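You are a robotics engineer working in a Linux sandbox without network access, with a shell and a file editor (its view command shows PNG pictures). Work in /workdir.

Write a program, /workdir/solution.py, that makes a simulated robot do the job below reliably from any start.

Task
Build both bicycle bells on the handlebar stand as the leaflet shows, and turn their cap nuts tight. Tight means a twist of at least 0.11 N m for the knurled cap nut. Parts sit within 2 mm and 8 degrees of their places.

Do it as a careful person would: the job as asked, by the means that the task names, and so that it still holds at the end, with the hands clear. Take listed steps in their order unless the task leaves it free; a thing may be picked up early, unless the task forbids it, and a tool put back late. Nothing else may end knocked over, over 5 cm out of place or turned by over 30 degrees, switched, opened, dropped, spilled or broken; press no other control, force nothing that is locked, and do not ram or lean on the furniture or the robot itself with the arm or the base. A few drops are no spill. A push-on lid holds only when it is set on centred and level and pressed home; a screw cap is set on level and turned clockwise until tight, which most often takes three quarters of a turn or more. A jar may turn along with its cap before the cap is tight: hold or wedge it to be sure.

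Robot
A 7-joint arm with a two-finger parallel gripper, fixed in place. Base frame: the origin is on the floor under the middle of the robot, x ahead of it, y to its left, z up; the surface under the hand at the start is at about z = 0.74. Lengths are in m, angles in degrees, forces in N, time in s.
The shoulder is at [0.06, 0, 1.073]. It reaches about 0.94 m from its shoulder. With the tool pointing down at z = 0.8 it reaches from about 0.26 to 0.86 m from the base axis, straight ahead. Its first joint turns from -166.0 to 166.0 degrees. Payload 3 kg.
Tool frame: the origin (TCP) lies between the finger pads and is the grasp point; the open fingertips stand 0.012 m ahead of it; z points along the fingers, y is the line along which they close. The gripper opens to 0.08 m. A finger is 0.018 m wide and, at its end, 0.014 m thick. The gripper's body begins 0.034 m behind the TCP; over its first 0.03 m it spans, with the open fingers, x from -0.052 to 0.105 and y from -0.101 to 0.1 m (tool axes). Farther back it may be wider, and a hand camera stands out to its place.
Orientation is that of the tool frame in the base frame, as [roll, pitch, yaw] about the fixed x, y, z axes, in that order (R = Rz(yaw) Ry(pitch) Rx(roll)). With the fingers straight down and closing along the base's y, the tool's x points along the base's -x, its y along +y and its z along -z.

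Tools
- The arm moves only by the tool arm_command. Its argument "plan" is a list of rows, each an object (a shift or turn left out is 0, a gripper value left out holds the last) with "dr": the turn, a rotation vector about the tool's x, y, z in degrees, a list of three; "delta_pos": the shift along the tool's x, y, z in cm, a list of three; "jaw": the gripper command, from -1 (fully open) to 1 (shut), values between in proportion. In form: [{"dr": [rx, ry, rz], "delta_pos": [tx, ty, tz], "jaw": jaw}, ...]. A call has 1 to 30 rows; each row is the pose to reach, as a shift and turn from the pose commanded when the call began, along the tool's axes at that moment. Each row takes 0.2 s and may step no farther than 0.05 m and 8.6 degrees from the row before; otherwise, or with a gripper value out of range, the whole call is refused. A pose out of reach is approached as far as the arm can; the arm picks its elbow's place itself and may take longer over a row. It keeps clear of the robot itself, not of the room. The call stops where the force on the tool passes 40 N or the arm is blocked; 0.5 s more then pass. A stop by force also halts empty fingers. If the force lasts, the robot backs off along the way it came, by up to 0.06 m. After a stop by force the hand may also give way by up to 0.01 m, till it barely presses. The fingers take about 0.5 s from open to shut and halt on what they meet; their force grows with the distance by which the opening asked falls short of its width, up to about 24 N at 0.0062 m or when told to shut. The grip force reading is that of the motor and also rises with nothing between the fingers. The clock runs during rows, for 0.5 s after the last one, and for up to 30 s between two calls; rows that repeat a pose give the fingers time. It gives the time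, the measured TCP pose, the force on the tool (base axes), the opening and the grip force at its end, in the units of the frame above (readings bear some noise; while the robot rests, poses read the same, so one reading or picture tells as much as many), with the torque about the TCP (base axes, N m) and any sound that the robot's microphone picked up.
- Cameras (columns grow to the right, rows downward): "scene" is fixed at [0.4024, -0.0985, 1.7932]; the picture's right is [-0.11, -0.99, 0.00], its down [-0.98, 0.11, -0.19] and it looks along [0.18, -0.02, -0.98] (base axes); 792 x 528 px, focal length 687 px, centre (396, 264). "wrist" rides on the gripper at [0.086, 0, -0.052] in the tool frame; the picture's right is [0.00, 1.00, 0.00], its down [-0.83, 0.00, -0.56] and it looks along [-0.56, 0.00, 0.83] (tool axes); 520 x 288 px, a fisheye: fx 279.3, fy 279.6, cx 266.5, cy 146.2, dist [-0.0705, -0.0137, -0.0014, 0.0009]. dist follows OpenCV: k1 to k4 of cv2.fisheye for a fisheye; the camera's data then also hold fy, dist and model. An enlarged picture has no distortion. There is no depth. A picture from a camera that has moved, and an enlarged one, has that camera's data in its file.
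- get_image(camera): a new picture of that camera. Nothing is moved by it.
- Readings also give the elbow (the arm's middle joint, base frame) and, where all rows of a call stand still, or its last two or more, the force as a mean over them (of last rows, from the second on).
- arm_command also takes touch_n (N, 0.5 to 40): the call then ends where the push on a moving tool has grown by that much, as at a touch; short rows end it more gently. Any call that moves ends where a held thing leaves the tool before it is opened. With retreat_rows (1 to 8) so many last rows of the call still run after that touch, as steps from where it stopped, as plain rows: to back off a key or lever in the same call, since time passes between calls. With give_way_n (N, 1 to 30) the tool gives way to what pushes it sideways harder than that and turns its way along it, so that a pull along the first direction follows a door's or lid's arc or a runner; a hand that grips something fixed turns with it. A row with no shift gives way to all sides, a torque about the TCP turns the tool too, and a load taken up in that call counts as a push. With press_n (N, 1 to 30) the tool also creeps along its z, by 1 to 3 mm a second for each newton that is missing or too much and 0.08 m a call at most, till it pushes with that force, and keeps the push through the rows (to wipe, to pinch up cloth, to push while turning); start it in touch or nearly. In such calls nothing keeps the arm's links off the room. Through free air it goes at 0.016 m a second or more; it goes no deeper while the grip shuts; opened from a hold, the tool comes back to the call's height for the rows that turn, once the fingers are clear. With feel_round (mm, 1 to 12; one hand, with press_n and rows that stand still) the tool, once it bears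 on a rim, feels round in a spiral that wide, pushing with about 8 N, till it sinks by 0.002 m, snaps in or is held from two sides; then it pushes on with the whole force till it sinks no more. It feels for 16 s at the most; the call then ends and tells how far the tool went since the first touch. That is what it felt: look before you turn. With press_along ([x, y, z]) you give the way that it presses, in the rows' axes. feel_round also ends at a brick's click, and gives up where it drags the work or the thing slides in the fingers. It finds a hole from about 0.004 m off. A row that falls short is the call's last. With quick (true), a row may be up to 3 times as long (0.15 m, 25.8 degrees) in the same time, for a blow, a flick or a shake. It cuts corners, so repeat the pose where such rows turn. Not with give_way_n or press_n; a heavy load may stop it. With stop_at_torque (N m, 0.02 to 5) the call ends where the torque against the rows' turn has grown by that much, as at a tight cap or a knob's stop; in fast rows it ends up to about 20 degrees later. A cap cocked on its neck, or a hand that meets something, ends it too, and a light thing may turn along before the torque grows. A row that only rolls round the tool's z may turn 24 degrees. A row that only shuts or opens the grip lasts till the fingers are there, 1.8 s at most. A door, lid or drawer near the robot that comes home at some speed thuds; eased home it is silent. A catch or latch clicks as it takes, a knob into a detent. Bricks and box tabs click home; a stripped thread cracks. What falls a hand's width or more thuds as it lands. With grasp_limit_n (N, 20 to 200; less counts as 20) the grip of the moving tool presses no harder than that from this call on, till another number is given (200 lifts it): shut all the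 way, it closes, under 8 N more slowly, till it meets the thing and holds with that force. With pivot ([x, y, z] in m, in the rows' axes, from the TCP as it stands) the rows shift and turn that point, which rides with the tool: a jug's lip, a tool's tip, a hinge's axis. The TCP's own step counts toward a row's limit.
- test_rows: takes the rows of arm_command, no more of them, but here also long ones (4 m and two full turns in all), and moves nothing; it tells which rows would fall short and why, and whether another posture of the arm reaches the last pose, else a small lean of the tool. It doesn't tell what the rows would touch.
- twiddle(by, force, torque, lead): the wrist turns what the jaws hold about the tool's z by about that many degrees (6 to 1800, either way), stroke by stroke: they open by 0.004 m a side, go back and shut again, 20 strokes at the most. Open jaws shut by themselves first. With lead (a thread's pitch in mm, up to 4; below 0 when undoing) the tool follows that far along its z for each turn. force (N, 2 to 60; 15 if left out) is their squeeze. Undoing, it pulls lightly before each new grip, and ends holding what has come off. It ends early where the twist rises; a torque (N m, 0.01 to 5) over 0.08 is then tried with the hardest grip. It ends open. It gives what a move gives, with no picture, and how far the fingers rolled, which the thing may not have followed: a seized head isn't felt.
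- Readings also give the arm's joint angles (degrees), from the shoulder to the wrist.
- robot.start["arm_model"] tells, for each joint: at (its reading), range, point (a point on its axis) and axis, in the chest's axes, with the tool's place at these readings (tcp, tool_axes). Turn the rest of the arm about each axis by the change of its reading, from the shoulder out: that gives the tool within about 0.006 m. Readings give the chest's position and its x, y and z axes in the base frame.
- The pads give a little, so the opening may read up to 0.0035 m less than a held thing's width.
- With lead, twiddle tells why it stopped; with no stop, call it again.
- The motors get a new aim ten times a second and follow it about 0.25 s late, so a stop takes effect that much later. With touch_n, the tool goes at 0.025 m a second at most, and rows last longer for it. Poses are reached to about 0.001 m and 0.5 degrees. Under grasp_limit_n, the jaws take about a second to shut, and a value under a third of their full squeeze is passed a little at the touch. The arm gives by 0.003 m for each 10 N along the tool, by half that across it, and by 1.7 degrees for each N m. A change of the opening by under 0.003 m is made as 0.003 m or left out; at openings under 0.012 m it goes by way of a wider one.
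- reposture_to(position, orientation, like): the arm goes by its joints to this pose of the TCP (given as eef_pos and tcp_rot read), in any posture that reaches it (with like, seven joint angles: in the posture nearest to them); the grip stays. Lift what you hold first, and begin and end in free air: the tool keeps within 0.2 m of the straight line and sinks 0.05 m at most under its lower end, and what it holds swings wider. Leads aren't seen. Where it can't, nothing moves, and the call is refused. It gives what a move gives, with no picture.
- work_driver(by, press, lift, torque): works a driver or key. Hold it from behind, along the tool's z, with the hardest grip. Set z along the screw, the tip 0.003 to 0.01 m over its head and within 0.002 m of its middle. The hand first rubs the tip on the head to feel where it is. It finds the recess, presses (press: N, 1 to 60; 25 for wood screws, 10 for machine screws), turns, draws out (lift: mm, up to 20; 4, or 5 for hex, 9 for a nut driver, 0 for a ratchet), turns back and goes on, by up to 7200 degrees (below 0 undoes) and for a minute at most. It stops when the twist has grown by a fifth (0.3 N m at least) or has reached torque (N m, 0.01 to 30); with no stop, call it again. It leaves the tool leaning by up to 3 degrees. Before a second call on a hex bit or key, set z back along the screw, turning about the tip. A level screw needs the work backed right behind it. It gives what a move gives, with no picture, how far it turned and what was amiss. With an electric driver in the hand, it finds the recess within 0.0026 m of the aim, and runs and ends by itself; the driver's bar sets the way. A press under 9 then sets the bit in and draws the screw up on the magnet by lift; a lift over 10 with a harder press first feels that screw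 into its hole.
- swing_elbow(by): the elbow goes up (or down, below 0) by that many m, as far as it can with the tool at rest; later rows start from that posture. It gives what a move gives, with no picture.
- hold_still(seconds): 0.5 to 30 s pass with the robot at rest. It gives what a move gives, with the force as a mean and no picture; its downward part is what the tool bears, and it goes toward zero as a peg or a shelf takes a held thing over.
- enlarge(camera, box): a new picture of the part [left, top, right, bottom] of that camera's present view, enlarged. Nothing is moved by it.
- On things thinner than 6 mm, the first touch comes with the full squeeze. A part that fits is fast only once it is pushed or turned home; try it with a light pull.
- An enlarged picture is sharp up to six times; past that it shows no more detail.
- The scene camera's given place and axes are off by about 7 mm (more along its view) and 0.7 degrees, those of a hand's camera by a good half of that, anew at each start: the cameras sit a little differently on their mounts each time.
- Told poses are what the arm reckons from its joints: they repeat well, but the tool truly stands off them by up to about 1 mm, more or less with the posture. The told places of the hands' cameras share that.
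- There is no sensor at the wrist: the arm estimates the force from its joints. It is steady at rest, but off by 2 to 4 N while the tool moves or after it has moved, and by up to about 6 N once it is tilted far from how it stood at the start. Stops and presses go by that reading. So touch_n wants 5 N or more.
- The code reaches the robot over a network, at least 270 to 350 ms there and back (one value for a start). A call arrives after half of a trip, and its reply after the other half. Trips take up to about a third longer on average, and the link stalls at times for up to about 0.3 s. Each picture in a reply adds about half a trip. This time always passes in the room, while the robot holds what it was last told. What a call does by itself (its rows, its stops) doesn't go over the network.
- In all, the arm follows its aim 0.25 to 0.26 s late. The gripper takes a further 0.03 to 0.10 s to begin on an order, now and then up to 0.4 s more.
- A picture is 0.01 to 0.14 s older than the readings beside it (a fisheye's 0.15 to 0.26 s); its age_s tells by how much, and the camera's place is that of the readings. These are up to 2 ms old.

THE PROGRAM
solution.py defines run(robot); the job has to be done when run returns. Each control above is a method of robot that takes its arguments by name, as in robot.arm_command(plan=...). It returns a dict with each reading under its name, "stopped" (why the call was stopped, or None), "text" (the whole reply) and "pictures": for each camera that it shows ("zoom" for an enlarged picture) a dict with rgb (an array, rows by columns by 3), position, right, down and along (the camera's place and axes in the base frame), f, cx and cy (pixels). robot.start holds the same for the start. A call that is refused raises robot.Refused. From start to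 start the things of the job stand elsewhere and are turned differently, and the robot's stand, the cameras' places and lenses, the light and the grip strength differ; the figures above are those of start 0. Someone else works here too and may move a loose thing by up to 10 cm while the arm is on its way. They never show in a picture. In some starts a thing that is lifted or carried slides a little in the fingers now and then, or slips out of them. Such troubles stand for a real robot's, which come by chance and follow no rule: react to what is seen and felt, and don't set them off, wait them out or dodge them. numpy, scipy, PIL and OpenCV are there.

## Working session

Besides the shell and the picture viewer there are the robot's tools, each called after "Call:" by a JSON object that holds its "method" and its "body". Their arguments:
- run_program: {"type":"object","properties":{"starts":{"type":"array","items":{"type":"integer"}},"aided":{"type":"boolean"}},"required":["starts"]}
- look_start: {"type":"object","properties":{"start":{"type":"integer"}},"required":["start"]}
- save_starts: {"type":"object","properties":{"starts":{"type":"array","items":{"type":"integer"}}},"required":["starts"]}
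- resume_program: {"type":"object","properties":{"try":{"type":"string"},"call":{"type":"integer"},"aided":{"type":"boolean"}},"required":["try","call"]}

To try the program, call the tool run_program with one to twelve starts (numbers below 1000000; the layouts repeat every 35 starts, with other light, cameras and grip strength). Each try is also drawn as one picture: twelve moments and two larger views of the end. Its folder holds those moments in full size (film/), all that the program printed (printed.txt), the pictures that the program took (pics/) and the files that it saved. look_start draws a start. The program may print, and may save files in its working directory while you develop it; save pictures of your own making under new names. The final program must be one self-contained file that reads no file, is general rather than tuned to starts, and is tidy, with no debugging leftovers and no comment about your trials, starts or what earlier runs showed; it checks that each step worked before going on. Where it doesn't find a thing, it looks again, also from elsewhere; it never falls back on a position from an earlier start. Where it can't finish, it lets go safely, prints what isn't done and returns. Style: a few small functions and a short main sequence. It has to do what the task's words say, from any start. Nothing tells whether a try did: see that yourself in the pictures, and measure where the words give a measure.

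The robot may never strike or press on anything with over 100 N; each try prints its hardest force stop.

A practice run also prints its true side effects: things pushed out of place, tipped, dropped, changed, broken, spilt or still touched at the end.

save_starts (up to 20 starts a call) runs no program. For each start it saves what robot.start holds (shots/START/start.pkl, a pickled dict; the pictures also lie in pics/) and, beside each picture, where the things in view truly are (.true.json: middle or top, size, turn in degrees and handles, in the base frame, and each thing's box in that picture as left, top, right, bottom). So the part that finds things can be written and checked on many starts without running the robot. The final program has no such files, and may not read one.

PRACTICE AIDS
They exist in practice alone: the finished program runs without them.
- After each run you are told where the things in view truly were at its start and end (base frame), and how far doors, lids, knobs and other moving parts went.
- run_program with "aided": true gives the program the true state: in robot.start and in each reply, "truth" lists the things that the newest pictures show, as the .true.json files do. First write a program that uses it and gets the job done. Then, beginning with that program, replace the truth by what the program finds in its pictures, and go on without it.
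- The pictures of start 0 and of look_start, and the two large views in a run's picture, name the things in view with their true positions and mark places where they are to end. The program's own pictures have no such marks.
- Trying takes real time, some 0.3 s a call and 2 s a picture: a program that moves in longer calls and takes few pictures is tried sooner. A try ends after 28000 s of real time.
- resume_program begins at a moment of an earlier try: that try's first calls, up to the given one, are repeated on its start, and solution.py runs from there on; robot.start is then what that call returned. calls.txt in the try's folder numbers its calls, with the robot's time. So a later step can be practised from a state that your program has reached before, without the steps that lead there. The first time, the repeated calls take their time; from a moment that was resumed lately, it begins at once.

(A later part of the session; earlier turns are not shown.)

```bash
cd /workdir && cat src/j_work.py src/i_plan.py
```

```text
# ---------------------------------------------------------------- getting about and finding things

NOTHING = np.zeros((0, 3))
TOUCH = 6


class Scout:
    """Moves the hand about over the table and finds the stand and the parts."""

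    def __init__(self, robot):
        self.arm = Arm(robot)
        self.eye, self.joints, self.load = Eye(self.arm), self.arm.joints, NOTHING
        self.bells = [Kind("bell", solids, {}, []) for solids in BELL_BASES]
        self.stand = self.room = self.planner = self.overviews = None

    def fixed(self):
        """The stand with all that is fitted to it, and its pose."""
        return STAND + self.bells[0].solids + self.bells[1].solids, self.stand

    def go(self, target):
        """Goes to a pose in free air by the lowest way that is clear."""
        for floor in self.room.frame[2, 3] + np.array([0, 0.06, 0.09, 0.12, 0.15, 0.18, 0.22, 0.26, 0.32]):
            ends = [self.lifted(tool, floor) for tool in (self.arm.tool, target)]
            angles, strain = self.joints.solve(ends)
            start = self.arm.angles if ends[0] is self.arm.tool or strain[0] == np.inf else angles[0]
            if strain[1] < np.inf and self.planner.way_is_free(start, angles[1], max(self.arm.opening, 0.02), self.load):
                return ((ends[0] is self.arm.tool or self.arm.move(ends[0], 0.1)) and self.arm.travel(ends[1])
                        and (ends[1] is target or self.arm.move(target, 0.025, touch_n=2 * TOUCH)))
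        print("  NO WAY to", target[:3, 3])  #D
        return False

    def lifted(self, tool, floor):
        """The pose brought up to the floor; high and far out it is also drawn in, to stay in reach."""
        if tool[2, 3] >= floor:
            return tool
        outward = (tool[:3, 3] - self.joints.shoulder) * (1, 1, 0)
        pull = np.clip(floor - self.room.frame[2, 3] - 0.15, 0, max(norm(outward) - 0.6, 0))
        return shift(*-pull * outward / norm(outward)) @ raised(tool, floor - tool[2, 3])

    def overview(self, azimuth, radius=0.62, lean=-24):
        target = self.joints.facing(azimuth, radius, 1.09, lean)
        (self.go if self.planner else self.arm.travel)(target)
        return self.eye.take()

    def spot_stand(self, offsets):
        """The stand's rough pose; the search begins where the scene camera points."""
        scene, level = camera_pose(self.arm.robot.start["pictures"]["scene"]), 0.74
        azimuth = bearing(scene[:3, 3] + scene[:3, 2] * (level - scene[2, 3]) / scene[2, 2] - self.joints.shoulder)
        model, results = Kind("stand", self.fixed()[0], {BLUE: 0}, [], turns=1), []
        for offset in offsets:
            shot = self.overview(azimuth + offset)
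            guess = self.joints.facing(azimuth + offset, 0.63, level + model.middle[2])[:3, 3]
            for _, where in paint_search(model, [shot], guess, [turn(Z, yaw) for yaw in range(0, 180, 5)], 0.2)[:2]:
                middle = moved(where, model.middle)
                sight = middle - shot.camera[:3, 3]
                where = shift(*sight * (guess - middle)[2] / sight[2]) @ where
                results += [stand_finding(model, shot, where @ turn(Z, half_turn)) for half_turn in (0, 180)]
            print("stand", [round(float(r[1]), 2) for r in results])  #D
            if best_fit(results)[1] > 0.5:
                break
        return best_fit(results)[0]

    def calibrate(self, stand):
        """Fits the camera's mount and the stand's pose to pictures of both bells and of the fingers; tells whether that worked."""
        azimuth, shots, finger_shots = bearing(stand[:3, 3] - self.joints.shoulder), [], []
        for bell, yaws in zip(BELLS, ((-75, 0, 75), (100, 25, -50))):
            for yaw, opening in zip(yaws, (0.024, 0.044, 0.064)):
                middle = moved(stand @ bell, 0.02 * Z)
                self.arm.travel(shift(*middle + 0.075 * Z) @ turn(Z, azimuth + yaw) @ DOWN)
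                self.arm.set_jaws(opening)
                shots.append(self.eye.take(middle, 0.1))
                if bell is BELLS[0]:
                    finger_shots.append(self.eye.take(self.arm.tool[:3, 3], opening + 0.035))
        self.arm.move(raised(self.arm.tool, 0.06))
        self.eye.average_told_mount()
        for shot in shots + finger_shots:
            shot.locate(self.eye)
        mount = mount_by_fingers(finger_shots, self.eye.told_mount)
        results = [mount_by_stand(self.bells, shots, finger_shots, mount, where) for where in (stand, stand @ turn(Z, 180))]
        print("calibration", [round(float(r[1]), 2) for r in results])  #D
        poses, share = best_fit(results)
        if share > 0.43:
            self.eye.mount, self.stand = poses
        return share > 0.43

    def set_up(self):
        """Finds the stand and maps the table around it."""
        if not any(self.calibrate(self.spot_stand(offsets)) for offsets in ((0, -16, 16, -32, 32), (8, -8, 24, -24))):
            return False
        self.planner, azimuth = None, bearing(self.stand[:3, 3] - self.joints.shoulder)
        self.room = Room(shift(*self.joints.shoulder[:2], self.stand[2, 3]) @ turn(Z, azimuth))
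        self.room.build(*self.fixed())
        self.survey()
        self.planner = Planner(self.joints, self.room)
        return True

    def survey(self, offset=0, radius=0.6):
        self.arm.set_jaws(FULLY_OPEN)
        middle = bearing(self.room.frame[:3, 0])
        sweep = np.arange(-36, 37, 12) * (1 if bearing(self.arm.tool[:3, 3] - self.joints.shoulder) < middle else -1)
        self.overviews = [self.overview(middle + offset + azimuth, radius, lean).without(*self.fixed())
                          for azimuth, lean in zip(sweep, itertools.cycle((-8, -32)))]
        self.room.survey(self.overviews)

    def sightings(self, kind):
        """Places where the survey may show such a part, the likeliest first."""
        def likeness(spot):
            agreements = [paint_agreement(kind, shot, paint_search(kind, [shot], spot, orientations(kind)[::3], 0.02)[0][1])
                          for shot in self.overviews if shot.shows(spot)]
            return sum(agreements) / (len(agreements) + 0.2) - self.room.doubt[self.room.cells(spot)]
        return sorted(self.room.sightings(kind)[:10], key=likeness, reverse=True)

    def examine(self, kind, guess):
        """Looks closely for a part near the guess. Returns its pose, or None."""
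        for _ in range(3):
            shots = [self.eye.take(guess, kind.size + 0.07)
                     for view in self.planner.viewpoints(guess, kind.size, self.eye.mount, self.arm.tool) if self.go(view)]
            if len(shots) < 2:
                return None
            near = [self.fixed()] if self.room.built[self.room.window(guess, 50)].any() else []
            found = find_pose(kind, [shot.beside(*self.fixed()) for shot in shots], guess, self.room, near)
            middle = moved(found.where, kind.middle)
            say(self, "examine", kind.name, guess, "share %.2f agree %.2f tilt %.0f" % (found.share, found.agreement, tilt(found.where)), middle, "R %.1f" % found.rating)  #D
            if found.agreement < 0.25 or found.share < 0.1 or abs(middle - guess).max() > 0.07:
                return None
            if norm(middle - guess) < (0.025 if found.rating > RECOGNISED else 0.008):
                break
            guess = middle
        if found.rating < RECOGNISED + 0.5 * (self.room.built[self.room.cells(middle)] > 0):
            return None
        self.room.carve([shot.without(*self.fixed()) for shot in shots], self.room.window(guess, 75), (kind.solids, found.where))
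        self.room.refresh()
        return found.where

    def guesses(self, kind, hints):
        """Where to look for a part: the hints, the sightings of one survey after another, and last on the stand."""
        yield from hints
        yield from self.sightings(kind)[:3]
        for count, view in ((4, (0, 0.6)), (6, (6, 0.64)), (8, (-6, 0.5))):
            self.survey(*view)
            yield from self.sightings(kind)[:count]
        yield from moved(self.stand, [*grid((-0.08, -0.027, 0.027, 0.08), (-0.03, 0.03), [0.02]), *(moved(bell, 0.01 * Z) for bell in BELLS)])

    def find(self, kind, hints):
        """A loose part's pose, or None; no place is examined more than twice."""
        tried = []
        for guess in self.guesses(kind, hints):
            if sum(norm(guess - spot) < 0.015 for spot in tried) < 2:
                where = self.examine(kind, guess)
                if where is not None:
                    return where
                tried.append(guess)
        return None
# ---------------------------------------------------------------- choosing poses for the hand

SLACK = 6 * MM
FINGERTIP = 12.4
TIPS = np.array([(-9, 0, FINGERTIP), (9, 0, FINGERTIP)])
BLOCKED = 45
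Grasp = collections.namedtuple("Grasp", "cost tool held grip")


def finger_points(opening):
    """Points on the fingers, including the way that they close; for one opening or for several."""
    tips = grid(np.linspace(-9, 9, 7), np.linspace(-1.5, 14, 6), [FINGERTIP])
    shanks = [(x, y + (y > 0) * max(-0.7 * z - 3, 0), z) for x, y, z in grid((-9, 9), (-1, 4, 9, 14), (8, 4, 0, -5, -10, -16, -22))]
    shanks += [(0, 14 + max(-0.7 * z - 3, 0), z) for z in (4, -4, -12, -22)]
    points = np.vstack([tips, shanks]) * MM + Y * np.asarray(opening)[..., None, None] / 2
    return np.concatenate([points, points * (1, -1, 1)], axis=-2)


BODY = MM * np.vstack([
    grid((-20, 0, 20), np.linspace(-101, 101, 13), [-34]), grid((-33, 33), np.linspace(-101, 101, 13), (-46, -75, -100)),
    grid([-52.4], np.linspace(-45, 45, 7), (-46, -70, -100)), grid((50, 68), np.linspace(-45, 45, 7), [-48]),
    grid((84, 100), np.linspace(-45, 45, 7), [-54]), grid([105], np.linspace(-45, 45, 7), (-62, -85, -105))])
WRIST = [(0, -0.05), (0, 0.02), (0, 0.075), (0.1, 0), (0.1, 0.055), (0.2, 0.02)]
UNDERSIDE = np.array([-Z] + [moved(turn(Z, yaw) @ turn(Y, lean), -Z) for yaw in range(0, 360, 30) for lean in (30, 65)])


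def spread_over(tools, points):
    return points @ tools[:, :3, :3].transpose(0, 2, 1) + tools[:, None, :3, 3]


def intrusion(gaps, margin):
    """A cost for points that come closer than the margin to what is under them."""
    depths = np.maximum(margin - gaps, 0) / MM
    return 3 * depths.max(axis=1) + 0.05 * (depths > 1).sum(axis=1)


def centred(held):
    """Whether a held part's axis is the tool's, so that turning the wrist turns it on the spot."""
    return angle(held[:3, 2], -Z) < 3.5 and norm(held[:2, 3]) < 1.1 * MM


class Planner:
    """Rates poses of the hand by reach and by room; each millimetre that something is in the way costs 3."""

    def __init__(self, joints, room):
        self.joints, self.room = joints, room

    def crowding(self, tools, opening, margin=0.0):
        return (intrusion(self.room.gaps(spread_over(tools, finger_points(opening)), 10 if margin else 1), 0.7 * MM + margin)
                + intrusion(self.room.gaps(spread_over(tools, BODY), 10), 2 * MM + margin))

    def wrist_crowding(self, angles):
        """The cost for wrist and forearm, which count as a few balls."""
        tools, axes, points = self.joints.chain(angles)
        balls = np.stack([*(tools[:, :3, 3] - back * tools[:, :3, 2] for back in (0.14, 0.22)),
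                          *(points[:, 5] - back * axes[:, 4] + aside * axes[:, 5] for back, aside in WRIST)], axis=1)
        return intrusion(self.room.gaps((balls[:, :, None] + 0.06 * UNDERSIDE).reshape(len(angles), -1, 3), 10), 3 * MM)

    def strain(self, tools):
        angles, strain = self.joints.solve(tools)
        return strain + 2 * self.wrist_crowding(angles)

    def way_is_free(self, start, end, opening, load):
        """Whether a move by the joints keeps the hand and the points that it carries off everything."""
        angles = start + np.linspace(0, 1, int(abs(end - start).max() / 2) + 3)[:, None] * (end - start)
        tools = self.joints.chain(angles)[0]
        gaps = self.room.gaps(spread_over(tools, np.vstack([finger_points(opening), BODY, load])), 10)
        return gaps.min() > 8 * MM + min(abs(end - start).max(), 60) * 0.3 * MM and not self.wrist_crowding(angles).any()

    def viewpoints(self, point, size, mount, near, distance=0.137):
        """Two tool poses from which the camera sees a thing at the point from clearly different sides."""
        azimuth = bearing(point - self.joints.shoulder)
        choices = grid((0, 0.04), (0, 15, 30), range(-180, 180, 15))
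        tools = np.array([self.joints.facing(azimuth, 0, 0, lean) @ turn(Z, yaw) for _, lean, yaw in choices])
        rays = tools[:, :3, :3] @ mount[:3, 2]
        tools[:, :3, 3] = point - rays * (distance + choices[:, :1]) - tools[:, :3, :3] @ mount[:3, 3]
        sight = point - rays[:, None] * np.arange(0.03, 0.13, 0.003)[:, None]
        hiding = np.mean([self.room.gaps(sight + 0.4 * size * side).min(axis=1) < 2 * MM for side in grid((-1, 0, 1), (-1, 0, 1), [0])], axis=0)
        cost = (self.strain(tools) + self.crowding(tools, FULLY_OPEN, 0.015) + 8 * hiding
                + choices[:, 0] * 15 + choices[:, 1] / 25 + abs(choices[:, 2]) / 300 + 4 * (rays[:, 2] > -0.55))
        cost += np.array([angle(tool[:3, 0], near[:3, 0]) for tool in tools]) / 300
        apart = np.degrees(np.arccos(np.clip(rays @ rays.T, -1, 1)))
        pairs = cost[:, None] * 1.01 + cost + np.maximum(45 - apart, 0) / 8
        chosen = np.unravel_index(pairs.argmin(), pairs.shape)
        return tools[[index for index in chosen if cost[index] < 30]]

    def grasps(self, kind, lying):
        """For each direction from which the part can be taken, the best grasp."""
        found, offsets = [], grid((0, -2, 2, -4, 4, -5.5, 5.5, -7, 7), [0], (2, 4, 6, 7, 8, 9, 10, 11)) * MM
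        level = 0 if kind.turns else bearing(lying[2, :2])
        for grip in kind.grips:
            patch = grid(np.linspace(-1, 1, 3) * grip.half_x, [0], np.linspace(-1, 1, 7) * grip.half_z) * MM
            for yaw, pitch in grid(grip.yaws, range(-180, 180, 4)):
                tool = lying @ shift(*np.array(grip.centre) * MM) @ turn(Z, level + yaw) @ DOWN @ turn(Y, pitch)
                if abs(tool[2, 1]) > 0.45 or not -45 < np.degrees(np.arctan2(tool[2, 0], -tool[2, 2])) < 62:
                    continue
                on_pad = (moved(turn(Y, -pitch), patch) + offsets[:, None]) / MM
                inside = np.clip(np.minimum(9 - abs(on_pad[..., 0]), 8 - abs(on_pad[..., 2] - 4)) / 1.5, 0, 1)
                cost = 8 * (1 - inside.mean(axis=1)) ** 2 + ((offsets / (12 * MM, 1, 16 * MM)) ** 2).sum(axis=1) + 3 * tool[2, 1] ** 2
                if grip.floor is not None and abs(pitch) <= 36:
                    tips = grip.centre[2] + (moved(DOWN @ turn(Y, pitch), TIPS - offsets[:, None] / MM))[..., 2]
                    cost += 2 * np.maximum(grip.floor - tips.min(axis=1), 0)
                if kind is NUT and pitch == 0:
                    cost += 20 * (offsets[:, 0] != 0)
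                cost += np.maximum(self.room.foot[2] + 0.5 * MM - moved(tool, TIPS * MM - offsets[:, None])[..., 2].min(axis=1), 0) * 3 / MM
                best = np.argsort(cost)[:24]
                tools = np.array([tool @ shift(*-offset) for offset in offsets[best]])
                cost = cost[best] + self.crowding(tools, grip.width * MM + SLACK)
                found.append(Grasp(cost.min(), tools[cost.argmin()], inv(tools[cost.argmin()]) @ lying, grip))
        return self.feasible(found)

    def grabs(self, kind, lying):
        """Rough grasps for a part in a tight place: the pads close on whatever of it comes between them."""
        points, found = moved(lying, kind.surface), []
        for yaw, lean, roll in grid(range(0, 360, 15), range(-36, 61, 12), (0, -12, 12)):
            axes = turn(Z, yaw) @ DOWN @ turn(Y, lean) @ turn(X, roll)
            x, y, z = (points @ axes[:3, :3]).T
            for middle, depth in grid(np.linspace(x.min() + 3 * MM, x.max() - 3 * MM, int(np.ptp(x) / (7 * MM)) + 2), MM * np.array([4, 7, 11])):
                tip = z[abs(x - middle) < 9 * MM].min() + depth
                inside = np.flatnonzero((abs(x - middle) < 9 * MM) & (z < tip))
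                ends = inside[[y[inside].argmin(), y[inside].argmax()]]
                centre = y[ends].mean()
                width = 2 * abs(y[(abs(x - middle) < 16 * MM) & (z < tip + 4 * MM)] - centre).max()
                if np.ptp(y[ends]) > 5 * MM and width + SLACK < FULLY_OPEN:
                    slippery = (abs(x[ends] - middle) > 8 * MM).sum() + 2 * (z[ends] > tip - MM).sum()
                    tool = axes @ shift(middle, centre, tip - 10.8 * MM)
                    cost = slippery + 12 * MM / depth + abs(roll) / 10 + (abs(np.ptp(x[ends])) + width - np.ptp(y[ends])) / (8 * MM)
                    found.append(Grasp(cost, tool, inv(tool) @ lying, Grip(None, width / MM, 0, 0, (), None)))
        crowding = self.crowding(np.array([grasp.tool for grasp in found]), np.array([grasp.grip.width * MM + SLACK for grasp in found]))
        return self.feasible([grasp._replace(cost=grasp.cost + extra) for grasp, extra in zip(found, crowding)])

    def touches(self, kind, lying):
        """Poses in which the shut fingertips rest on top of a part."""
        points, middle, found = moved(lying, kind.surface), moved(lying, kind.middle), []
        for yaw, lean, x, y in grid(range(0, 360, 15), range(-24, 37, 12), range(-9, 10, 3), (-8, 0, 8)):
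            tool = shift(*middle) @ turn(Z, yaw) @ DOWN @ turn(Y, lean) @ shift(x * MM, y * MM)
            local = moved(inv(tool), points)
            under = np.flatnonzero((abs(local[:, :2]) < (8 * MM, 13 * MM)).all(axis=1))
            if len(under):
                first = under[local[under, 2].argmin()]
                cost = 10 * norm((points[first] - middle)[:2]) / kind.size + abs(lean) / 24
                found.append(Grasp(cost, tool @ shift(z=local[first, 2] - FINGERTIP * MM), None, None))
        crowding = self.crowding(np.array([touch.tool for touch in found]), 0.0)
        return self.feasible([touch._replace(cost=touch.cost + extra) for touch, extra in zip(found, crowding) if extra < 12])

    def way_out(self, kind, lying, tool):
        """The shift that takes a part, with the fingertips on it, most freely into the open."""
        ways, footprint = np.array([moved(turn(Z, yaw), 0.04 * X) for yaw in range(0, 360, 15)]), moved(lying, kind.corners[::5])
        footprint[:, 2] = footprint[:, 2].min()
        swept = np.hstack([footprint + share * ways[:, None] for share in np.linspace(0.2, 1, 9)])
        around = (moved(lying, kind.middle) + ways)[:, None] + grid((-1, 0, 1), (-1, 0, 1), [0]) * 0.025
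        ends = np.array([shift(*way) @ tool for way in ways])
        return ways[np.argmin(intrusion(self.room.gaps(swept), -2 * MM) / 3 + (self.room.gaps(around, 10) < 0).sum(axis=1)
                              + self.strain(ends) + self.crowding(ends, 0.0))]

    def feasible(self, grasps):
        """Those of the grasps that are within reach and not blocked, with the posture's cost added."""
        grasps = [grasp for grasp in grasps if grasp.cost < BLOCKED]
        strain = self.strain(np.array([grasp.tool for grasp in grasps])) if grasps else []
        return [grasp._replace(cost=grasp.cost + extra) for grasp, extra in zip(grasps, strain) if grasp.cost + extra < BLOCKED]

    def seating(self, kind, held, width, seat):
        """The cost of putting a held part on its seat, and the best turn for it there."""
        seats = np.array([seat @ turn(Z, yaw) for yaw in np.arange(0, 360, 360 / (kind.turns or 24))])
        tools, pitch = seats @ inv(held), angle(held[:3, 2], -Z)
        cost = self.crowding(tools, width + SLACK) + self.strain(tools) + (pitch / 12) ** 2
        shut = spread_over(tools, finger_points(width + SLACK / 2))
        cost += intrusion(self.room.gaps(shut), 0) + np.minimum(0.15 * (self.room.gaps(shut, 5) < 0).sum(axis=1), 2.5) * (kind is GEAR)
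        cost += np.array([angle(tool[:3, 0], self.joints.shoulder - seat[:3, 3]) for tool in tools]) / 400
        if kind is LEVER:
            cost += 1.5 * (held[0, 0] < 0)
        if kind is NUT:
            cost += 30 * (not centred(held))
        return cost.min(), seats[cost.argmin()]

    def release(self, kind, held, width):
        """The cost of letting a held part go as upright as can be, and the tool's pose for it over the origin."""
        leans = np.arange(-48, 66, 1.5)
        downs = np.c_[-np.sin(np.radians(leans)), 0 * leans, np.cos(np.radians(leans))]
        part = (moved(held, kind.corners) @ downs.T).max(axis=0) + 0.5 * MM
        heights = np.max([part, (finger_points(width) @ downs.T).max(axis=0) + MM, (BODY @ downs.T).max(axis=0) + 2.5 * MM], axis=0)
        tilts = np.degrees(np.arccos(np.clip(-downs @ held[:3, 2], -1, 1)))
        cost = np.interp(tilts, (0, 25, 50, 94, 108, 180), (0, 2.5, 8, 10, 18, 21)) + ((heights - part) / MM) ** 2 / 25 + abs(leans) / 100
        tool = DOWN @ turn(Y, leans[cost.argmin()])
        return cost.min(), shift(*-moved(tool @ held, kind.middle)[:2], heights[cost.argmin()]) @ tool

    def choose_grasp(self, kind, lying, seat, failed):
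        """The best grasp, and whether it leads straight to the seat. Grasps like those that failed cost more."""
        def ranked(grasps):
            costs = [grasp.cost + sum(6 for tool in failed if norm((tool - grasp.tool)[:3, 2]) < 0.3 and abs(tool[:3, 1] @ grasp.tool[:3, 1]) > 0.9)
                     for grasp in grasps]
            return sorted(zip(costs, grasps), key=lambda item: item[0] + min(angle(item[1].held[:3, 2], -Z) / 12, 3) ** 2)

        def to_table(grasps, extra):
            return [(cost + extra + self.release(kind, grasp.held, grasp.grip.width * MM)[0], grasp, False) for cost, grasp in grasps]

        grasps = ranked(self.grasps(kind, lying))
        options = to_table(grasps, 7) + [(cost + self.seating(kind, grasp.held, grasp.grip.width * MM, seat)[0], grasp, True)
                                         for cost, grasp in [item for item in grasps if item[1].grip.floor is not None][:40]]
        if min((option[0] for option in options), default=np.inf) > 14:
            options += to_table(ranked(self.grabs(kind, lying)), 10)
        return min(options, key=lambda option: option[0], default=(0, None, False))

    def free_spot(self, kind, held, width, near):
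        """A tool pose for letting a held part go on a clear patch of the table."""
        clear = depth_inside(self.room.table & (self.room.heights[1] < 5 * MM))[::20, ::20]
        rows, columns = np.nonzero(clear > 0.025)
        spots = self.room.point(20 * rows, 20 * columns)
        cost = (np.maximum(0.075 - clear[rows, columns], 0) * 80 + norm(spots - near, axis=1) * 2
                + abs(norm((spots - self.joints.shoulder)[:, :2], axis=1) - 0.58) * 12)
        best, release = np.argsort(cost)[:25], self.release(kind, held, width)[1]
        tools = np.array([shift(*spot) @ turn(Z, yaw) @ release for spot in spots[best] for yaw in range(0, 360, 30)])
        return tools[(np.repeat(cost[best], 12) + self.crowding(tools, width + 2 * SLACK) + 2 * self.strain(tools)).argmin()]
```

```bash
cd /workdir && cat src/f_arm.py src/g_eye.py src/h_room.py; cat build.py lint.py x/debug.py
```

```text
# ---------------------------------------------------------------- the arm

FULLY_OPEN = 0.08
DOWN = turn(Y, 180)


def spins(axis, point, radians):
    """Poses of turns about one line, one for each angle."""
    cross = np.cross(np.eye(3), axis)
    result = np.tile(np.eye(4), (len(radians), 1, 1))
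    result[:, :3, :3] += np.sin(radians)[:, None, None] * cross + (1 - np.cos(radians))[:, None, None] * (cross @ cross)
    result[:, :3, 3] = point - result[:, :3, :3] @ point
    return result


class Joints:
    """The arm's joints. The elbow is kept on top, because the tool's small errors change with the posture."""

    def __init__(self, start):
        model, chest = start["arm_model"], pose(start["chest position"], np.array(start["chest axes"]).T)
        self.zero, self.limits, self.points = np.array(model["at"]), np.array(model["range"]), moved(chest, model["point"])
        self.axes = np.array(model["axis"]) @ chest[:3, :3].T
        self.axes /= norm(self.axes, axis=1)[:, None]
        self.tool, self.shoulder = chest @ pose(model["tcp"], np.array(model["tool_axes"]).T), self.points[0]
        self.limits[[3, 5], 0] = 28, 6

    def chain(self, angles):
        """For rows of joint angles: the tool's poses and each joint's axis and point."""
        so_far, axes, points = np.tile(np.eye(4), (len(angles), 1, 1)), [], []
        for axis, point, change in zip(self.axes, self.points, np.radians(angles - self.zero).T):
            axes.append(so_far[:, :3, :3] @ axis)
            points.append(so_far[:, :3, :3] @ point + so_far[:, :3, 3])
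            so_far = so_far @ spins(axis, point, change)
        return so_far @ self.tool, np.stack(axes, axis=1), np.stack(points, axis=1)

    def descend(self, tools, swivel, wrist):
        """Joint angles that reach the poses with the third joint at swivel, and their room to the limits in degrees."""
        angles, free = np.tile([0.0, 30, swivel, 100, wrist, 50, 0], (len(tools), 1)), [0, 1, 3, 4, 5]
        angles[:, 0] = bearing((tools[:, :3, 3] - 0.15 * tools[:, :3, 2] - self.shoulder).T) - 0.6 * swivel
        for _ in range(12):
            now, axes, points = self.chain(angles)
            miss = np.hstack([tools[:, :3, 3] - now[:, :3, 3], 0.2 * (tools[:, :3, 2] - now[:, :3, 2])])
            slopes = np.dstack([np.cross(axes, now[:, None, :3, 3] - points), 0.2 * np.cross(axes, now[:, None, :3, 2])])[:, free]
            step = np.linalg.solve(slopes @ slopes.transpose(0, 2, 1) + 2e-5 * np.eye(5), slopes @ miss[..., None])[..., 0]
            angles[:, free] += np.degrees(step * 0.5 / np.maximum(abs(step).max(axis=1, keepdims=True), 0.5))
        roll = np.degrees(np.arctan2(*[(now[:, :3, k] * tools[:, :3, 0]).sum(axis=1) for k in (1, 0)]))
        middle = self.limits[6].mean()
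        angles[:, 6] = (roll - middle + 180) % 360 - 180 + middle
        room = np.minimum(angles - self.limits[:, 0], self.limits[:, 1] - angles).min(axis=1)
        return angles, np.where(norm(miss, axis=1) < 0.5 * MM, room, -99)

    def solve(self, tools):
        """Joint angles for tool poses and how awkward each posture is: 0 for an easy one, infinite if out of reach."""
        tools = np.reshape(tools, (-1, 4, 4))
        best, strain = np.zeros((len(tools), 7)), np.full(len(tools), np.inf)
        for swivel, wrist in ((0, 0), (25, -90), (-25, 90), (50, -100), (-50, 100)):
            todo = np.flatnonzero(strain > abs(swivel) / 40)
            angles, room = self.descend(tools[todo], swivel, wrist)
            cost = np.where(room > 0, abs(swivel) / 40 + np.maximum(0, 1 - room / 10) ** 2 * 2, np.inf)
            better = cost < strain[todo]
            best[todo[better]], strain[todo[better]] = angles[better], cost[better]
        return best, strain

    def facing(self, azimuth, radius, height, lean=0.0):
        """A tool pose at a distance from the shoulder's axis; the fingers point down and lean outward by so many degrees."""
        return shift(*self.shoulder[:2]) @ turn(Z, azimuth) @ shift(radius, 0, height) @ turn(Y, -lean) @ DOWN


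class Arm:
    """Moves the tool and keeps the newest readings."""

    def __init__(self, robot):
        self.robot, self.joints, self.jaw = robot, Joints(robot.start), -1.0
        self.note(robot.start)

    def note(self, reply):
        self.tool = pose(reply["eef_pos"], Rotation.from_euler("xyz", reply["tcp_rot"], degrees=True).as_matrix())
        self.angles, self.opening, self.reply = np.array(reply["joint angles"]), reply["grip_width"], reply
        return not reply["stopped"]

    def rows(self, ways, **options):
        plan = [{"delta_pos": list(100 * way[:3]), "dr": list(np.degrees(way[3:])), "jaw": self.jaw} for way in ways]
        return self.note(self.robot.arm_command(plan=plan, **options))

    def move(self, target, speed=0.15, **options):
        """A straight move; tells whether it ran without a stop."""
        while True:
            step = inv(self.tool) @ target
            way = np.r_[step[:3, 3], rotvec(step)]
            count = int(max(norm(way[:3]) / (0.2 * speed), np.degrees(norm(way[3:])) / 8)) + 1
            if count < 30:
                return self.rows([way * min(k / count, 1) for k in range(1, count + 2)], **options)
            if not self.rows([way * k / max(count, 31) for k in range(1, 31)], **options):
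                return False
            if norm((inv(self.tool) @ target)[:3, 3]) > norm(way[:3]) - MM and norm(way[3:]) < 1:
                return False

    def travel(self, target, angles=None, splits=2):
        """A move by the joints through free air; one that is too wide for the robot is made in halves."""
        angles = self.joints.solve(target)[0][0] if angles is None else angles
        orientation = Rotation.from_matrix(target[:3, :3]).as_euler("xyz", degrees=True)
        try:
            return self.note(self.robot.reposture_to(position=list(target[:3, 3]), orientation=list(orientation), like=list(angles)))
        except self.robot.Refused as refusal:
            print("  REFUSED", str(refusal)[:150], self.angles, angles.round())  #D
            halfway = (self.angles + angles) / 2
            return (splits > 0 and self.travel(self.joints.chain(halfway[None])[0][0], halfway, splits - 1)
                    and self.travel(target, angles, splits - 1))

    def set_jaws(self, opening):
        self.jaw = float(np.clip(1 - 2 * opening / FULLY_OPEN, -1, 1))
        self.rows([np.zeros(6)] * 2)
# ---------------------------------------------------------------- the hand camera

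def camera_pose(picture):
    left, _, right = np.linalg.svd(np.array([picture[axis] for axis in ("right", "down", "along")]).T)
    return pose(picture["position"], left @ right)


class Shot:
    """An enlarged picture with its paints and the poses of camera and tool."""

    def __init__(self, picture, eye):
        self.smooth = cv2.GaussianBlur(np.float32(picture["rgb"]), (0, 0), 0.8)
        self.focal, self.centre = picture["f"], np.array([picture["cx"], picture["cy"]]) - 0.5
        self.told, self.fingers = camera_pose(picture), fingers(eye.arm.opening)
        self.locate(eye)
        colour = table_colour(self.smooth)
        eye.table = eye.table if colour is None else colour
        self.labels = paint_labels(self.smooth, eye.table)
        self.labels[self.silhouette(self.fingers, self.tool, MM)] = UNSEEN

    def locate(self, eye):
        self.tool = self.told @ inv(eye.told_mount)
        self.camera = self.tool @ eye.mount

    def silhouette(self, solids, where, margin=0.0):
        mask, to_camera = np.zeros(self.labels.shape, np.uint8), inv(self.camera) @ where
        for solid in solids:
            if moved(to_camera, solid.corners)[:, 2].max() > 0.01:
                cv2.fillConvexPoly(mask, cv2.convexHull(corner_pixels(self, solid, to_camera)), 1, shift=4)
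        reach = int(min(margin * self.focal / max(norm(to_camera[:3, 3]), 0.05), 20)) + 1
        return grow(mask, reach) > 0

    def shows(self, point):
        at = np.int32(pixels(self, moved(inv(self.camera), point)))
        return 0 <= at.min() and at.max() < len(self.labels) and self.labels[at[1], at[0]] != UNSEEN

    def struck_out(self, mask):
        shot = copy.copy(self)
        shot.labels = np.where(mask | self.silhouette(self.fingers, self.tool, 2.5 * MM), UNSEEN, self.labels).astype(np.uint8)
        return shot

    def without(self, solids, where):
        """The shot with all that lies within the solids' outlines struck out."""
        return self.struck_out(self.silhouette(solids, where, 2 * MM))

    def beside(self, solids, where):
        """The shot with the solids' own paints struck out, so that what lies on them remains."""
        to_camera = inv(self.camera) @ where
        drawing = painted(self, [solid for solid in solids if moved(to_camera, solid.corners)[:, 2].min() > 0.01], to_camera, 1, (0, 0), len(self.labels))
        own = [(grow(np.uint8(drawing == paint), 6) > 0) & ((self.labels == paint) | (paint >= MIRROR)) for paint in range(PALE, GLINT + 1)]
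        return self.struck_out(np.any(own, axis=0))


class Eye:
    """The hand camera: where it is told to sit on the tool, and where it is found to sit."""

    def __init__(self, arm):
        self.arm, self.lens, self.table = arm, arm.robot.start["pictures"]["wrist"], np.array([-0.245, -0.12, 4.4])
        self.told_mount = self.mount = inv(arm.tool) @ camera_pose(self.lens)
        self.mounts = []

    def take(self, point=None, span=1.0):
        """A picture that spans so many metres around a point, or the widest one."""
        lens, (rows, columns) = self.lens, self.lens["rgb"].shape[:2]
        seen = Z if point is None else moved(inv(self.arm.tool @ self.mount), point)
        at = cv2.fisheye.distortPoints((seen[:2] / max(seen[2], 0.01))[None, None], np.array(
            [[lens["f"], 0, lens["cx"]], [0, lens["fy"], lens["cy"]], [0, 0, 1.0]]), np.array(lens["dist"], float))[0, 0]
        half = np.clip(lens["f"] * np.arctan(span / 2 / norm(seen)), columns / 12, rows / 2)
        x, y = np.clip(at, (half, half / 2), (columns - half, rows - half / 2))
        box = [float(edge) for edge in (x - half, y - half / 2, x + half, y + half / 2)]
        shot = Shot(self.arm.robot.enlarge(camera="wrist", box=box)["pictures"]["zoom"], self)
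        self.mounts.append(inv(self.arm.tool) @ shot.told)
        self.arm.tool = shot.tool
        return shot

    def average_told_mount(self):
        steps = [inv(self.told_mount) @ mount for mount in self.mounts]
        self.told_mount = self.told_mount @ nudge(np.median([np.r_[step[:3, 3], rotvec(step)] for step in steps], axis=0))


def mount_by_fingers(shots, told):
    """The camera's rough mount, from pictures of the fingers."""
    def fitted(start):
        x, share = fit([(shot, shot.fingers, ()) for shot in shots], lambda x: [inv(start @ shift(*x))] * len(shots),
                       [3 * MM, 3 * MM, 6 * MM], (3, 2.5, 2, 1.5, 1, 1))
        return start @ shift(*x), share
    return best_fit(fitted(told @ shift(*offset)) for offset in grid(range(-9, 10, 3), range(-9, 10, 3), (-8, 0, 8)) * MM)[0]


def stand_finding(model, shot, where):
    """Fits the upright stand to a wide picture. Returns its pose, and how well its paints agree."""
    def moved_by(x):
        return where @ nudge([*x[:3], 0, 0, x[3]])

    x, _ = fit([(shot, model.solids, ())], lambda x: [inv(shot.camera) @ moved_by(x)], [0.01, 0.01, 0.002, 0.1], (12, 8, 6, 4, 3))
    cut_off = abs(pixels(shot, moved(inv(shot.camera) @ moved_by(x), model.corners)) - shot.centre).max() > len(shot.labels) / 2
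    return moved_by(x), paint_agreement(model, shot, moved_by(x)) - 0.3 * cut_off


def mount_by_stand(bells, shots, finger_shots, mount, stand):
    """Fits mount and stand together to pictures of one bell each. Returns both poses, and the share of edges seen."""
    scenes = [(shot, STAND + bells[0].solids + bells[1].solids, [(shot.fingers, inv(stand) @ shot.tool)]) for shot in shots]
    hands = [(shot, shot.fingers, ()) for shot in finger_shots]

    def place(x):
        return [inv(shot.tool @ mount @ nudge(x[:6])) @ stand @ nudge(x[6:]) for shot in shots] + [inv(mount @ nudge(x[:6]))] * len(hands)

    rough, fine = [0.01] * 6 + [10, 10, 3, 0.1, 0.1, 30], [2, 2, 2, 7, 7, 7, 3, 3, 3, 1, 1, 10]
    for spread, reaches in ((rough, (8, 6, 4, 3, 2)), (fine, (3, 2, 1.5, 1)), (fine, (1.5, 1, 0.7, 0.5))):
        x, _ = fit(scenes + hands, place, np.array(spread) / 1000, reaches)
        mount, stand = mount @ nudge(x[:6]), stand @ nudge(x[6:])
    own = [(shot, bells[int((inv(stand) @ shot.tool)[0, 3] > 0)].solids, blockers) for shot, _, blockers in scenes]
    return (mount, stand), fit(own, place, [1e-5] * 12, [0.5])[1]
# ---------------------------------------------------------------- what stands on the table

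BOARD, STAND_FOOT = 10 * MM, 15.5 * MM


def grow(image, reach):
    return cv2.dilate(image, cv2.getStructuringElement(cv2.MORPH_ELLIPSE, (2 * reach + 1,) * 2))


def large_patches(mask, cells):
    _, patches, sizes, _ = cv2.connectedComponentsWithStats(cv2.morphologyEx(np.uint8(mask), cv2.MORPH_OPEN, np.ones((9, 9))))
    return (sizes[:, cv2.CC_STAT_AREA] > cells)[patches] & (patches > 0)


def depth_inside(mask):
    """How far each cell is from the mask's border."""
    return cv2.distanceTransform(np.uint8(mask), cv2.DIST_L2, 3) * MM


class Room:
    """Maps of the table, a cell to the millimetre; rows run away from the robot. Heights count from the table's top."""

    def __init__(self, frame):
        self.foot, self.frame, self.shape = frame[:3, 3], frame @ shift(0.25, -0.75), (850, 1500)
        self.loose, self.bulky, self.built = np.zeros((3, *self.shape), np.float32)

    def cells(self, points):
        local = moved(inv(self.frame), points)
        return tuple(np.clip(np.rint(local[..., k] / MM), 0, self.shape[k] - 1).astype(np.int32) for k in (0, 1))

    def point(self, row, column, height=0.0):
        return moved(self.frame, np.stack(np.broadcast_arrays(row * MM, column * MM, height), axis=-1))

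    def window(self, point, reach):
        return tuple(slice(max(int(cell) - reach, 0), min(int(cell) + reach, size)) for cell, size in zip(self.cells(point), self.shape))

    def to_pixels(self, shot, row=0, column=0, height=0.0):
        """The perspective map from the cells of a level, counted from this one on, to a picture."""
        to_camera = inv(shot.camera) @ self.frame @ shift(row * MM, column * MM, height)
        lens = np.array([[shot.focal, 0, shot.centre[0]], [0, shot.focal, shot.centre[1]], [0, 0, 1]])
        return lens @ (to_camera[:3, [1, 0, 3]] * (MM, MM, 1))

    def project(self, shot, labels, height, window):
        """A picture's labels as they fall on the level at that height."""
        rows, columns = window
        size = columns.stop - columns.start, rows.stop - rows.start
        return cv2.warpPerspective(labels, self.to_pixels(shot, rows.start, columns.start, height), size,
                                   flags=cv2.INTER_NEAREST | cv2.WARP_INVERSE_MAP, borderValue=UNSEEN)

    def carve(self, shots, window, without=((), np.eye(4))):
        """Renews the heights of loose things: a spot is taken if no picture shows the table or a board behind it."""
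        def telling(shot):
            on_top = cv2.warpPerspective(np.uint8(self.top), self.to_pixels(shot), shot.labels.shape, flags=cv2.INTER_NEAREST) > 0
            labels = cv2.medianBlur(shot.labels, 5 if shot.focal > 500 else 3)
            return np.uint8(np.where(on_top & ~shot.silhouette(*without, 1.2 * MM), labels, UNSEEN))

        labels = [telling(shot) for shot in shots]
        taken, maybe = np.zeros((2, *self.loose[window].shape), np.float32)
        for height in np.array([1, 4, 7, 10, 13, 16, 20, 24, 28, 33]) * MM:
            seen = np.array([self.project(shot, label, height, window) for shot, label in zip(shots, labels)])
            if height < BOARD + MM:
                free = (seen == TABLE).any(axis=0)
                shown = np.any([(view != UNSEEN) > grow(np.uint8(view == WOOD), 2) for view in seen], axis=0)
            else:
                free, shown = ((seen == TABLE) | (seen == WOOD)).any(axis=0), (seen != UNSEEN).sum(axis=0) >= 2
            maybe[~free], taken[shown & ~free] = height, height
        views = np.sum([self.project(shot, shot.labels, 0.0, window) != UNSEEN for shot in shots], axis=0)
        self.loose[window] = np.maximum(taken, np.minimum(self.loose[window], maybe) * (views < 2))

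    def survey(self, shots):
        """Renews all maps from wide pictures. Cloth counts as a low mound, and all beyond the table top as a slope."""
        whole = tuple(slice(0, size) for size in self.shape)
        seen = np.array([self.project(shot, shot.labels, 0.0, whole) for shot in shots])
        self.table = (seen == TABLE).any(axis=0)
        cloth = ndimage.binary_fill_holes(large_patches(np.isin(seen, (ORANGE, RED)).any(axis=0) & ~self.table, 7000))
        top = ndimage.binary_fill_holes(large_patches(self.table | (seen == WOOD).any(axis=0) | cloth | (self.built > 0), 100000))
        inside = depth_inside(depth_inside(~top) < 0.02) - 0.02
        self.top = inside > 2 * MM
        rows, columns = np.indices(self.shape)
        far = norm(self.point(rows, columns) - self.foot, axis=2) > 0.62
        self.bulky = np.maximum(np.minimum(3 * depth_inside((inside < 0) & far), 0.6), np.minimum(0.6 * depth_inside(cloth), 0.05))
        self.loose[:] = 0
        self.carve(shots, whole)
        solid = (grow(np.uint8(self.loose > 0), 3) > 0) & self.top
        self.loose *= self.top & ~cloth
        wood = seen == WOOD
        seen = np.array([self.project(shot, shot.labels, BOARD, whole) for shot in shots])
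        boards = large_patches((wood & (seen == WOOD)).any(axis=0) & ~self.table & ~cloth, 5000)
        for border in cv2.findContours(np.uint8(boards), cv2.RETR_EXTERNAL, cv2.CHAIN_APPROX_SIMPLE)[0]:
            rectangle_cells = cv2.fillConvexPoly(np.zeros(self.shape, np.uint8), np.int32(16 * cv2.boxPoints(cv2.minAreaRect(border))), 1, shift=4)
            self.bulky = np.maximum(self.bulky, BOARD * (rectangle_cells & ~self.table))
        seen = seen[:, ::2, ::2]
        self.doubt = 0.3 * ((inside < 0.025) | (depth_inside(~cloth) < 0.006))
        share = solid[::2, ::2] / np.maximum((seen != UNSEEN).sum(axis=0), 1)
        self.paints = {paint: np.float32((seen == paint).sum(axis=0) * share) for paint in (PALE, DARK, BLUE, RED, YELLOW)}
        self.refresh()

    def build(self, solids, where):
        """Renews the heights of the stand and of what is fitted to it."""
        self.built[:] = 0
        for corners in sorted((moved(where, solid.corners) for solid in solids), key=lambda corners: corners[:, 2].max()):
            cv2.fillConvexPoly(self.built, cv2.convexHull(np.stack(self.cells(corners)[::-1], axis=1)), corners[:, 2].max() - self.foot[2])
        self.refresh()

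    def refresh(self):
        heights = np.maximum(np.maximum(self.loose, self.bulky), self.built)
        self.heights = {reach: grow(heights, reach) for reach in (1, 5, 10)}

    def gaps(self, points, reach=1):
        """How far points are above whatever is under them, or within so many millimetres of that."""
        return points[..., 2] - self.frame[2, 3] - self.heights[reach][self.cells(points)]

    def hovering(self, kind, where):
        """How far a part is above the nearest of the levels that it may rest on."""
        corners = moved(where, kind.corners)
        levels = np.r_[0, BOARD, STAND_FOOT * self.built[self.cells(corners)].any(), self.built[self.cells(corners)]]
        return min(corners[:, 2].min() - self.foot[2] - levels, key=abs)

    def settled(self, kind, where):
        gap = self.hovering(kind, where)
        return raised(where, -gap) if abs(gap) < 3.5 * MM else where

    def sightings(self, kind):
        """Places where the paints are as they would be with such a part, the likeliest first."""
        reach = int(0.3 * kind.size / MM) + 2
        disc = np.float32(cv2.getStructuringElement(cv2.MORPH_ELLIPSE, (2 * reach + 1,) * 2)) * 4
        areas = {paint: cv2.filter2D(share, -1, disc) for paint, share in self.paints.items()}
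        likeness = 1 - sum(abs(area - kind.paints.get(paint, 0)) for paint, area in areas.items()) / (
            sum(areas.values()) + sum(kind.paints.values()))
        density = cv2.GaussianBlur(sum(self.paints[paint] for paint in kind.paints), (0, 0), reach / 2.5)
        rows, columns = np.nonzero((density == grow(density, reach)) & (likeness > 0.25))
        order = np.argsort(self.doubt[2 * rows, 2 * columns] - likeness[rows, columns])
        return list(self.point(2 * rows[order], 2 * columns[order], BOARD))

    def forget(self, point, reach):
        """Strikes the paints around a point off the survey."""
        for share in self.paints.values():
            cv2.circle(share, tuple(int(cell) // 2 for cell in self.cells(point)[::-1]), int(reach / MM / 2), 0, -1)
import glob,sys,re
parts=sorted(glob.glob('/workdir/src/[a-z]_*.py'))+['/workdir/'+a for a in sys.argv[1:]]
text='\n\n\n'.join(open(f).read().strip() for f in parts)+'\n'
if len(sys.argv)==1: text=''.join(l for l in text.splitlines(True) if not l.rstrip().endswith('#D'))
open('/workdir/solution.py','w').write(text)
import ast,builtins,re
s=open('solution.py').read(); t=ast.parse(s)
names={n.id for n in ast.walk(t) if isinstance(n,ast.Name) and isinstance(n.ctx,ast.Load)}
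defs={n.name for n in ast.walk(t) if isinstance(n,(ast.FunctionDef,ast.ClassDef))}|{n.id for n in ast.walk(t) if isinstance(n,ast.Name) and isinstance(n.ctx,ast.Store)}|{a.arg for a in ast.walk(t) if isinstance(a,ast.arg)}|{(a.asname or a.name).split('.')[0] for n in ast.walk(t) if isinstance(n,(ast.Import,ast.ImportFrom)) for a in n.names}|{n.name for n in ast.walk(t) if isinstance(n,ast.ExceptHandler)}
print('undefined',names-defs-set(dir(builtins)))
print('unused',[d for d in defs if d and len(re.findall(r'\b'+d+r'\b',s))==1])
print('long',[i+1 for i,l in enumerate(s.split('\n')) if len(l)>150 and not l.endswith('#D')], 'lines',s.count('\n'))
import pickle,time,sys,traceback
LOG=[]; OUT=open('trace.txt','w'); BUILDER=[]
_print=print
def print(*a,loud=False):
    _print(*a,file=OUT); OUT.flush()
    if loud or str(a[0]).startswith('Not done'): _print(*a)
def say(who,*a,loud=False):
    print('%4.0f #%d'%(who.arm.reply['time_s'],len(LOG)-1),*[np.round(v,3 if 'examine' in a[0] else 1) if isinstance(v,(np.ndarray,list)) else v for v in a],loud=loud)
def _wrap():
    init=Shot.__init__
    def new(self,picture,eye):
        init(self,picture,eye)
        self.n=len(LOG)
        LOG.append(dict({k:v for k,v in picture.items() if k!='rgb'},jpg=cv2.imencode('.png',picture['rgb'])[1],grip=eye.arm.opening,tcp=(self.tool[:3,3],self.tool[:3,:3]),q=eye.arm.angles,t=eye.arm.reply['time_s'],told_mount=eye.told_mount,mount=eye.mount,table=eye.table,fits=[]))
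    Shot.__init__=new
    global refine
    old=refine
    def refine(kind,shots,where,reaches,*a,**k):
        r=old(kind,shots,where,reaches,*a,**k)
        if sys._getframe(1).f_code.co_name not in('find_pose','finding','<genexpr>','held_pose') or reaches[0]==.7:
            for s in shots: LOG[s.n]['fits'].append((kind.name,where,r[0],r[1],s.camera))
        return r
    global find_pose
    oldf=find_pose
    def find_pose(kind,shots,guess,*a,**k):
        r=oldf(kind,shots,guess,*a,**k)
        for s in shots: LOG[s.n]['fits'].append((kind.name,shift(*guess),r.where,r.share,s.camera))
        return r
    note=Arm.note
    def n2(self,reply):
        ok=note(self,reply)
        if not ok and 'force on the tool changed' not in reply['stopped']: print('  STOP t=%.0f'%reply['time_s'],reply['stopped'][:200])
        for l in reply['text'].split('\n'):
            if any(w in l for w in('leant','sound','thud','click','crack','heard','short')) and not l.startswith('stopped'): print('  NOTE t=%.0f'%reply['time_s'],l[:150])
        return ok
    Arm.note=n2
    binit=Builder.__init__
    def b2(self,robot): binit(self,robot); BUILDER.append(self)
    Builder.__init__=b2
_wrap()
np.set_printoptions(precision=4,suppress=True,linewidth=160)
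_run=run
def run(robot):
    t0=time.process_time()
    try: _run(robot)
    except Exception: print(traceback.format_exc()[-900:],loud=True)
    finally:
        s=BUILDER[0]; print('end t=%.0f cpu %.0f shots %d'%(s.arm.reply['time_s'],time.process_time()-t0,len(LOG)),loud=True)
        pickle.dump(LOG,open('log.pkl','wb'))
        pickle.dump(dict(stand=s.stand,room={k:v for k,v in (s.room.__dict__ if s.room else {}).items() if k in('frame',)},start={k:v for k,v in robot.start.items() if k!='pictures'}),open('extra.pkl','wb'))
```

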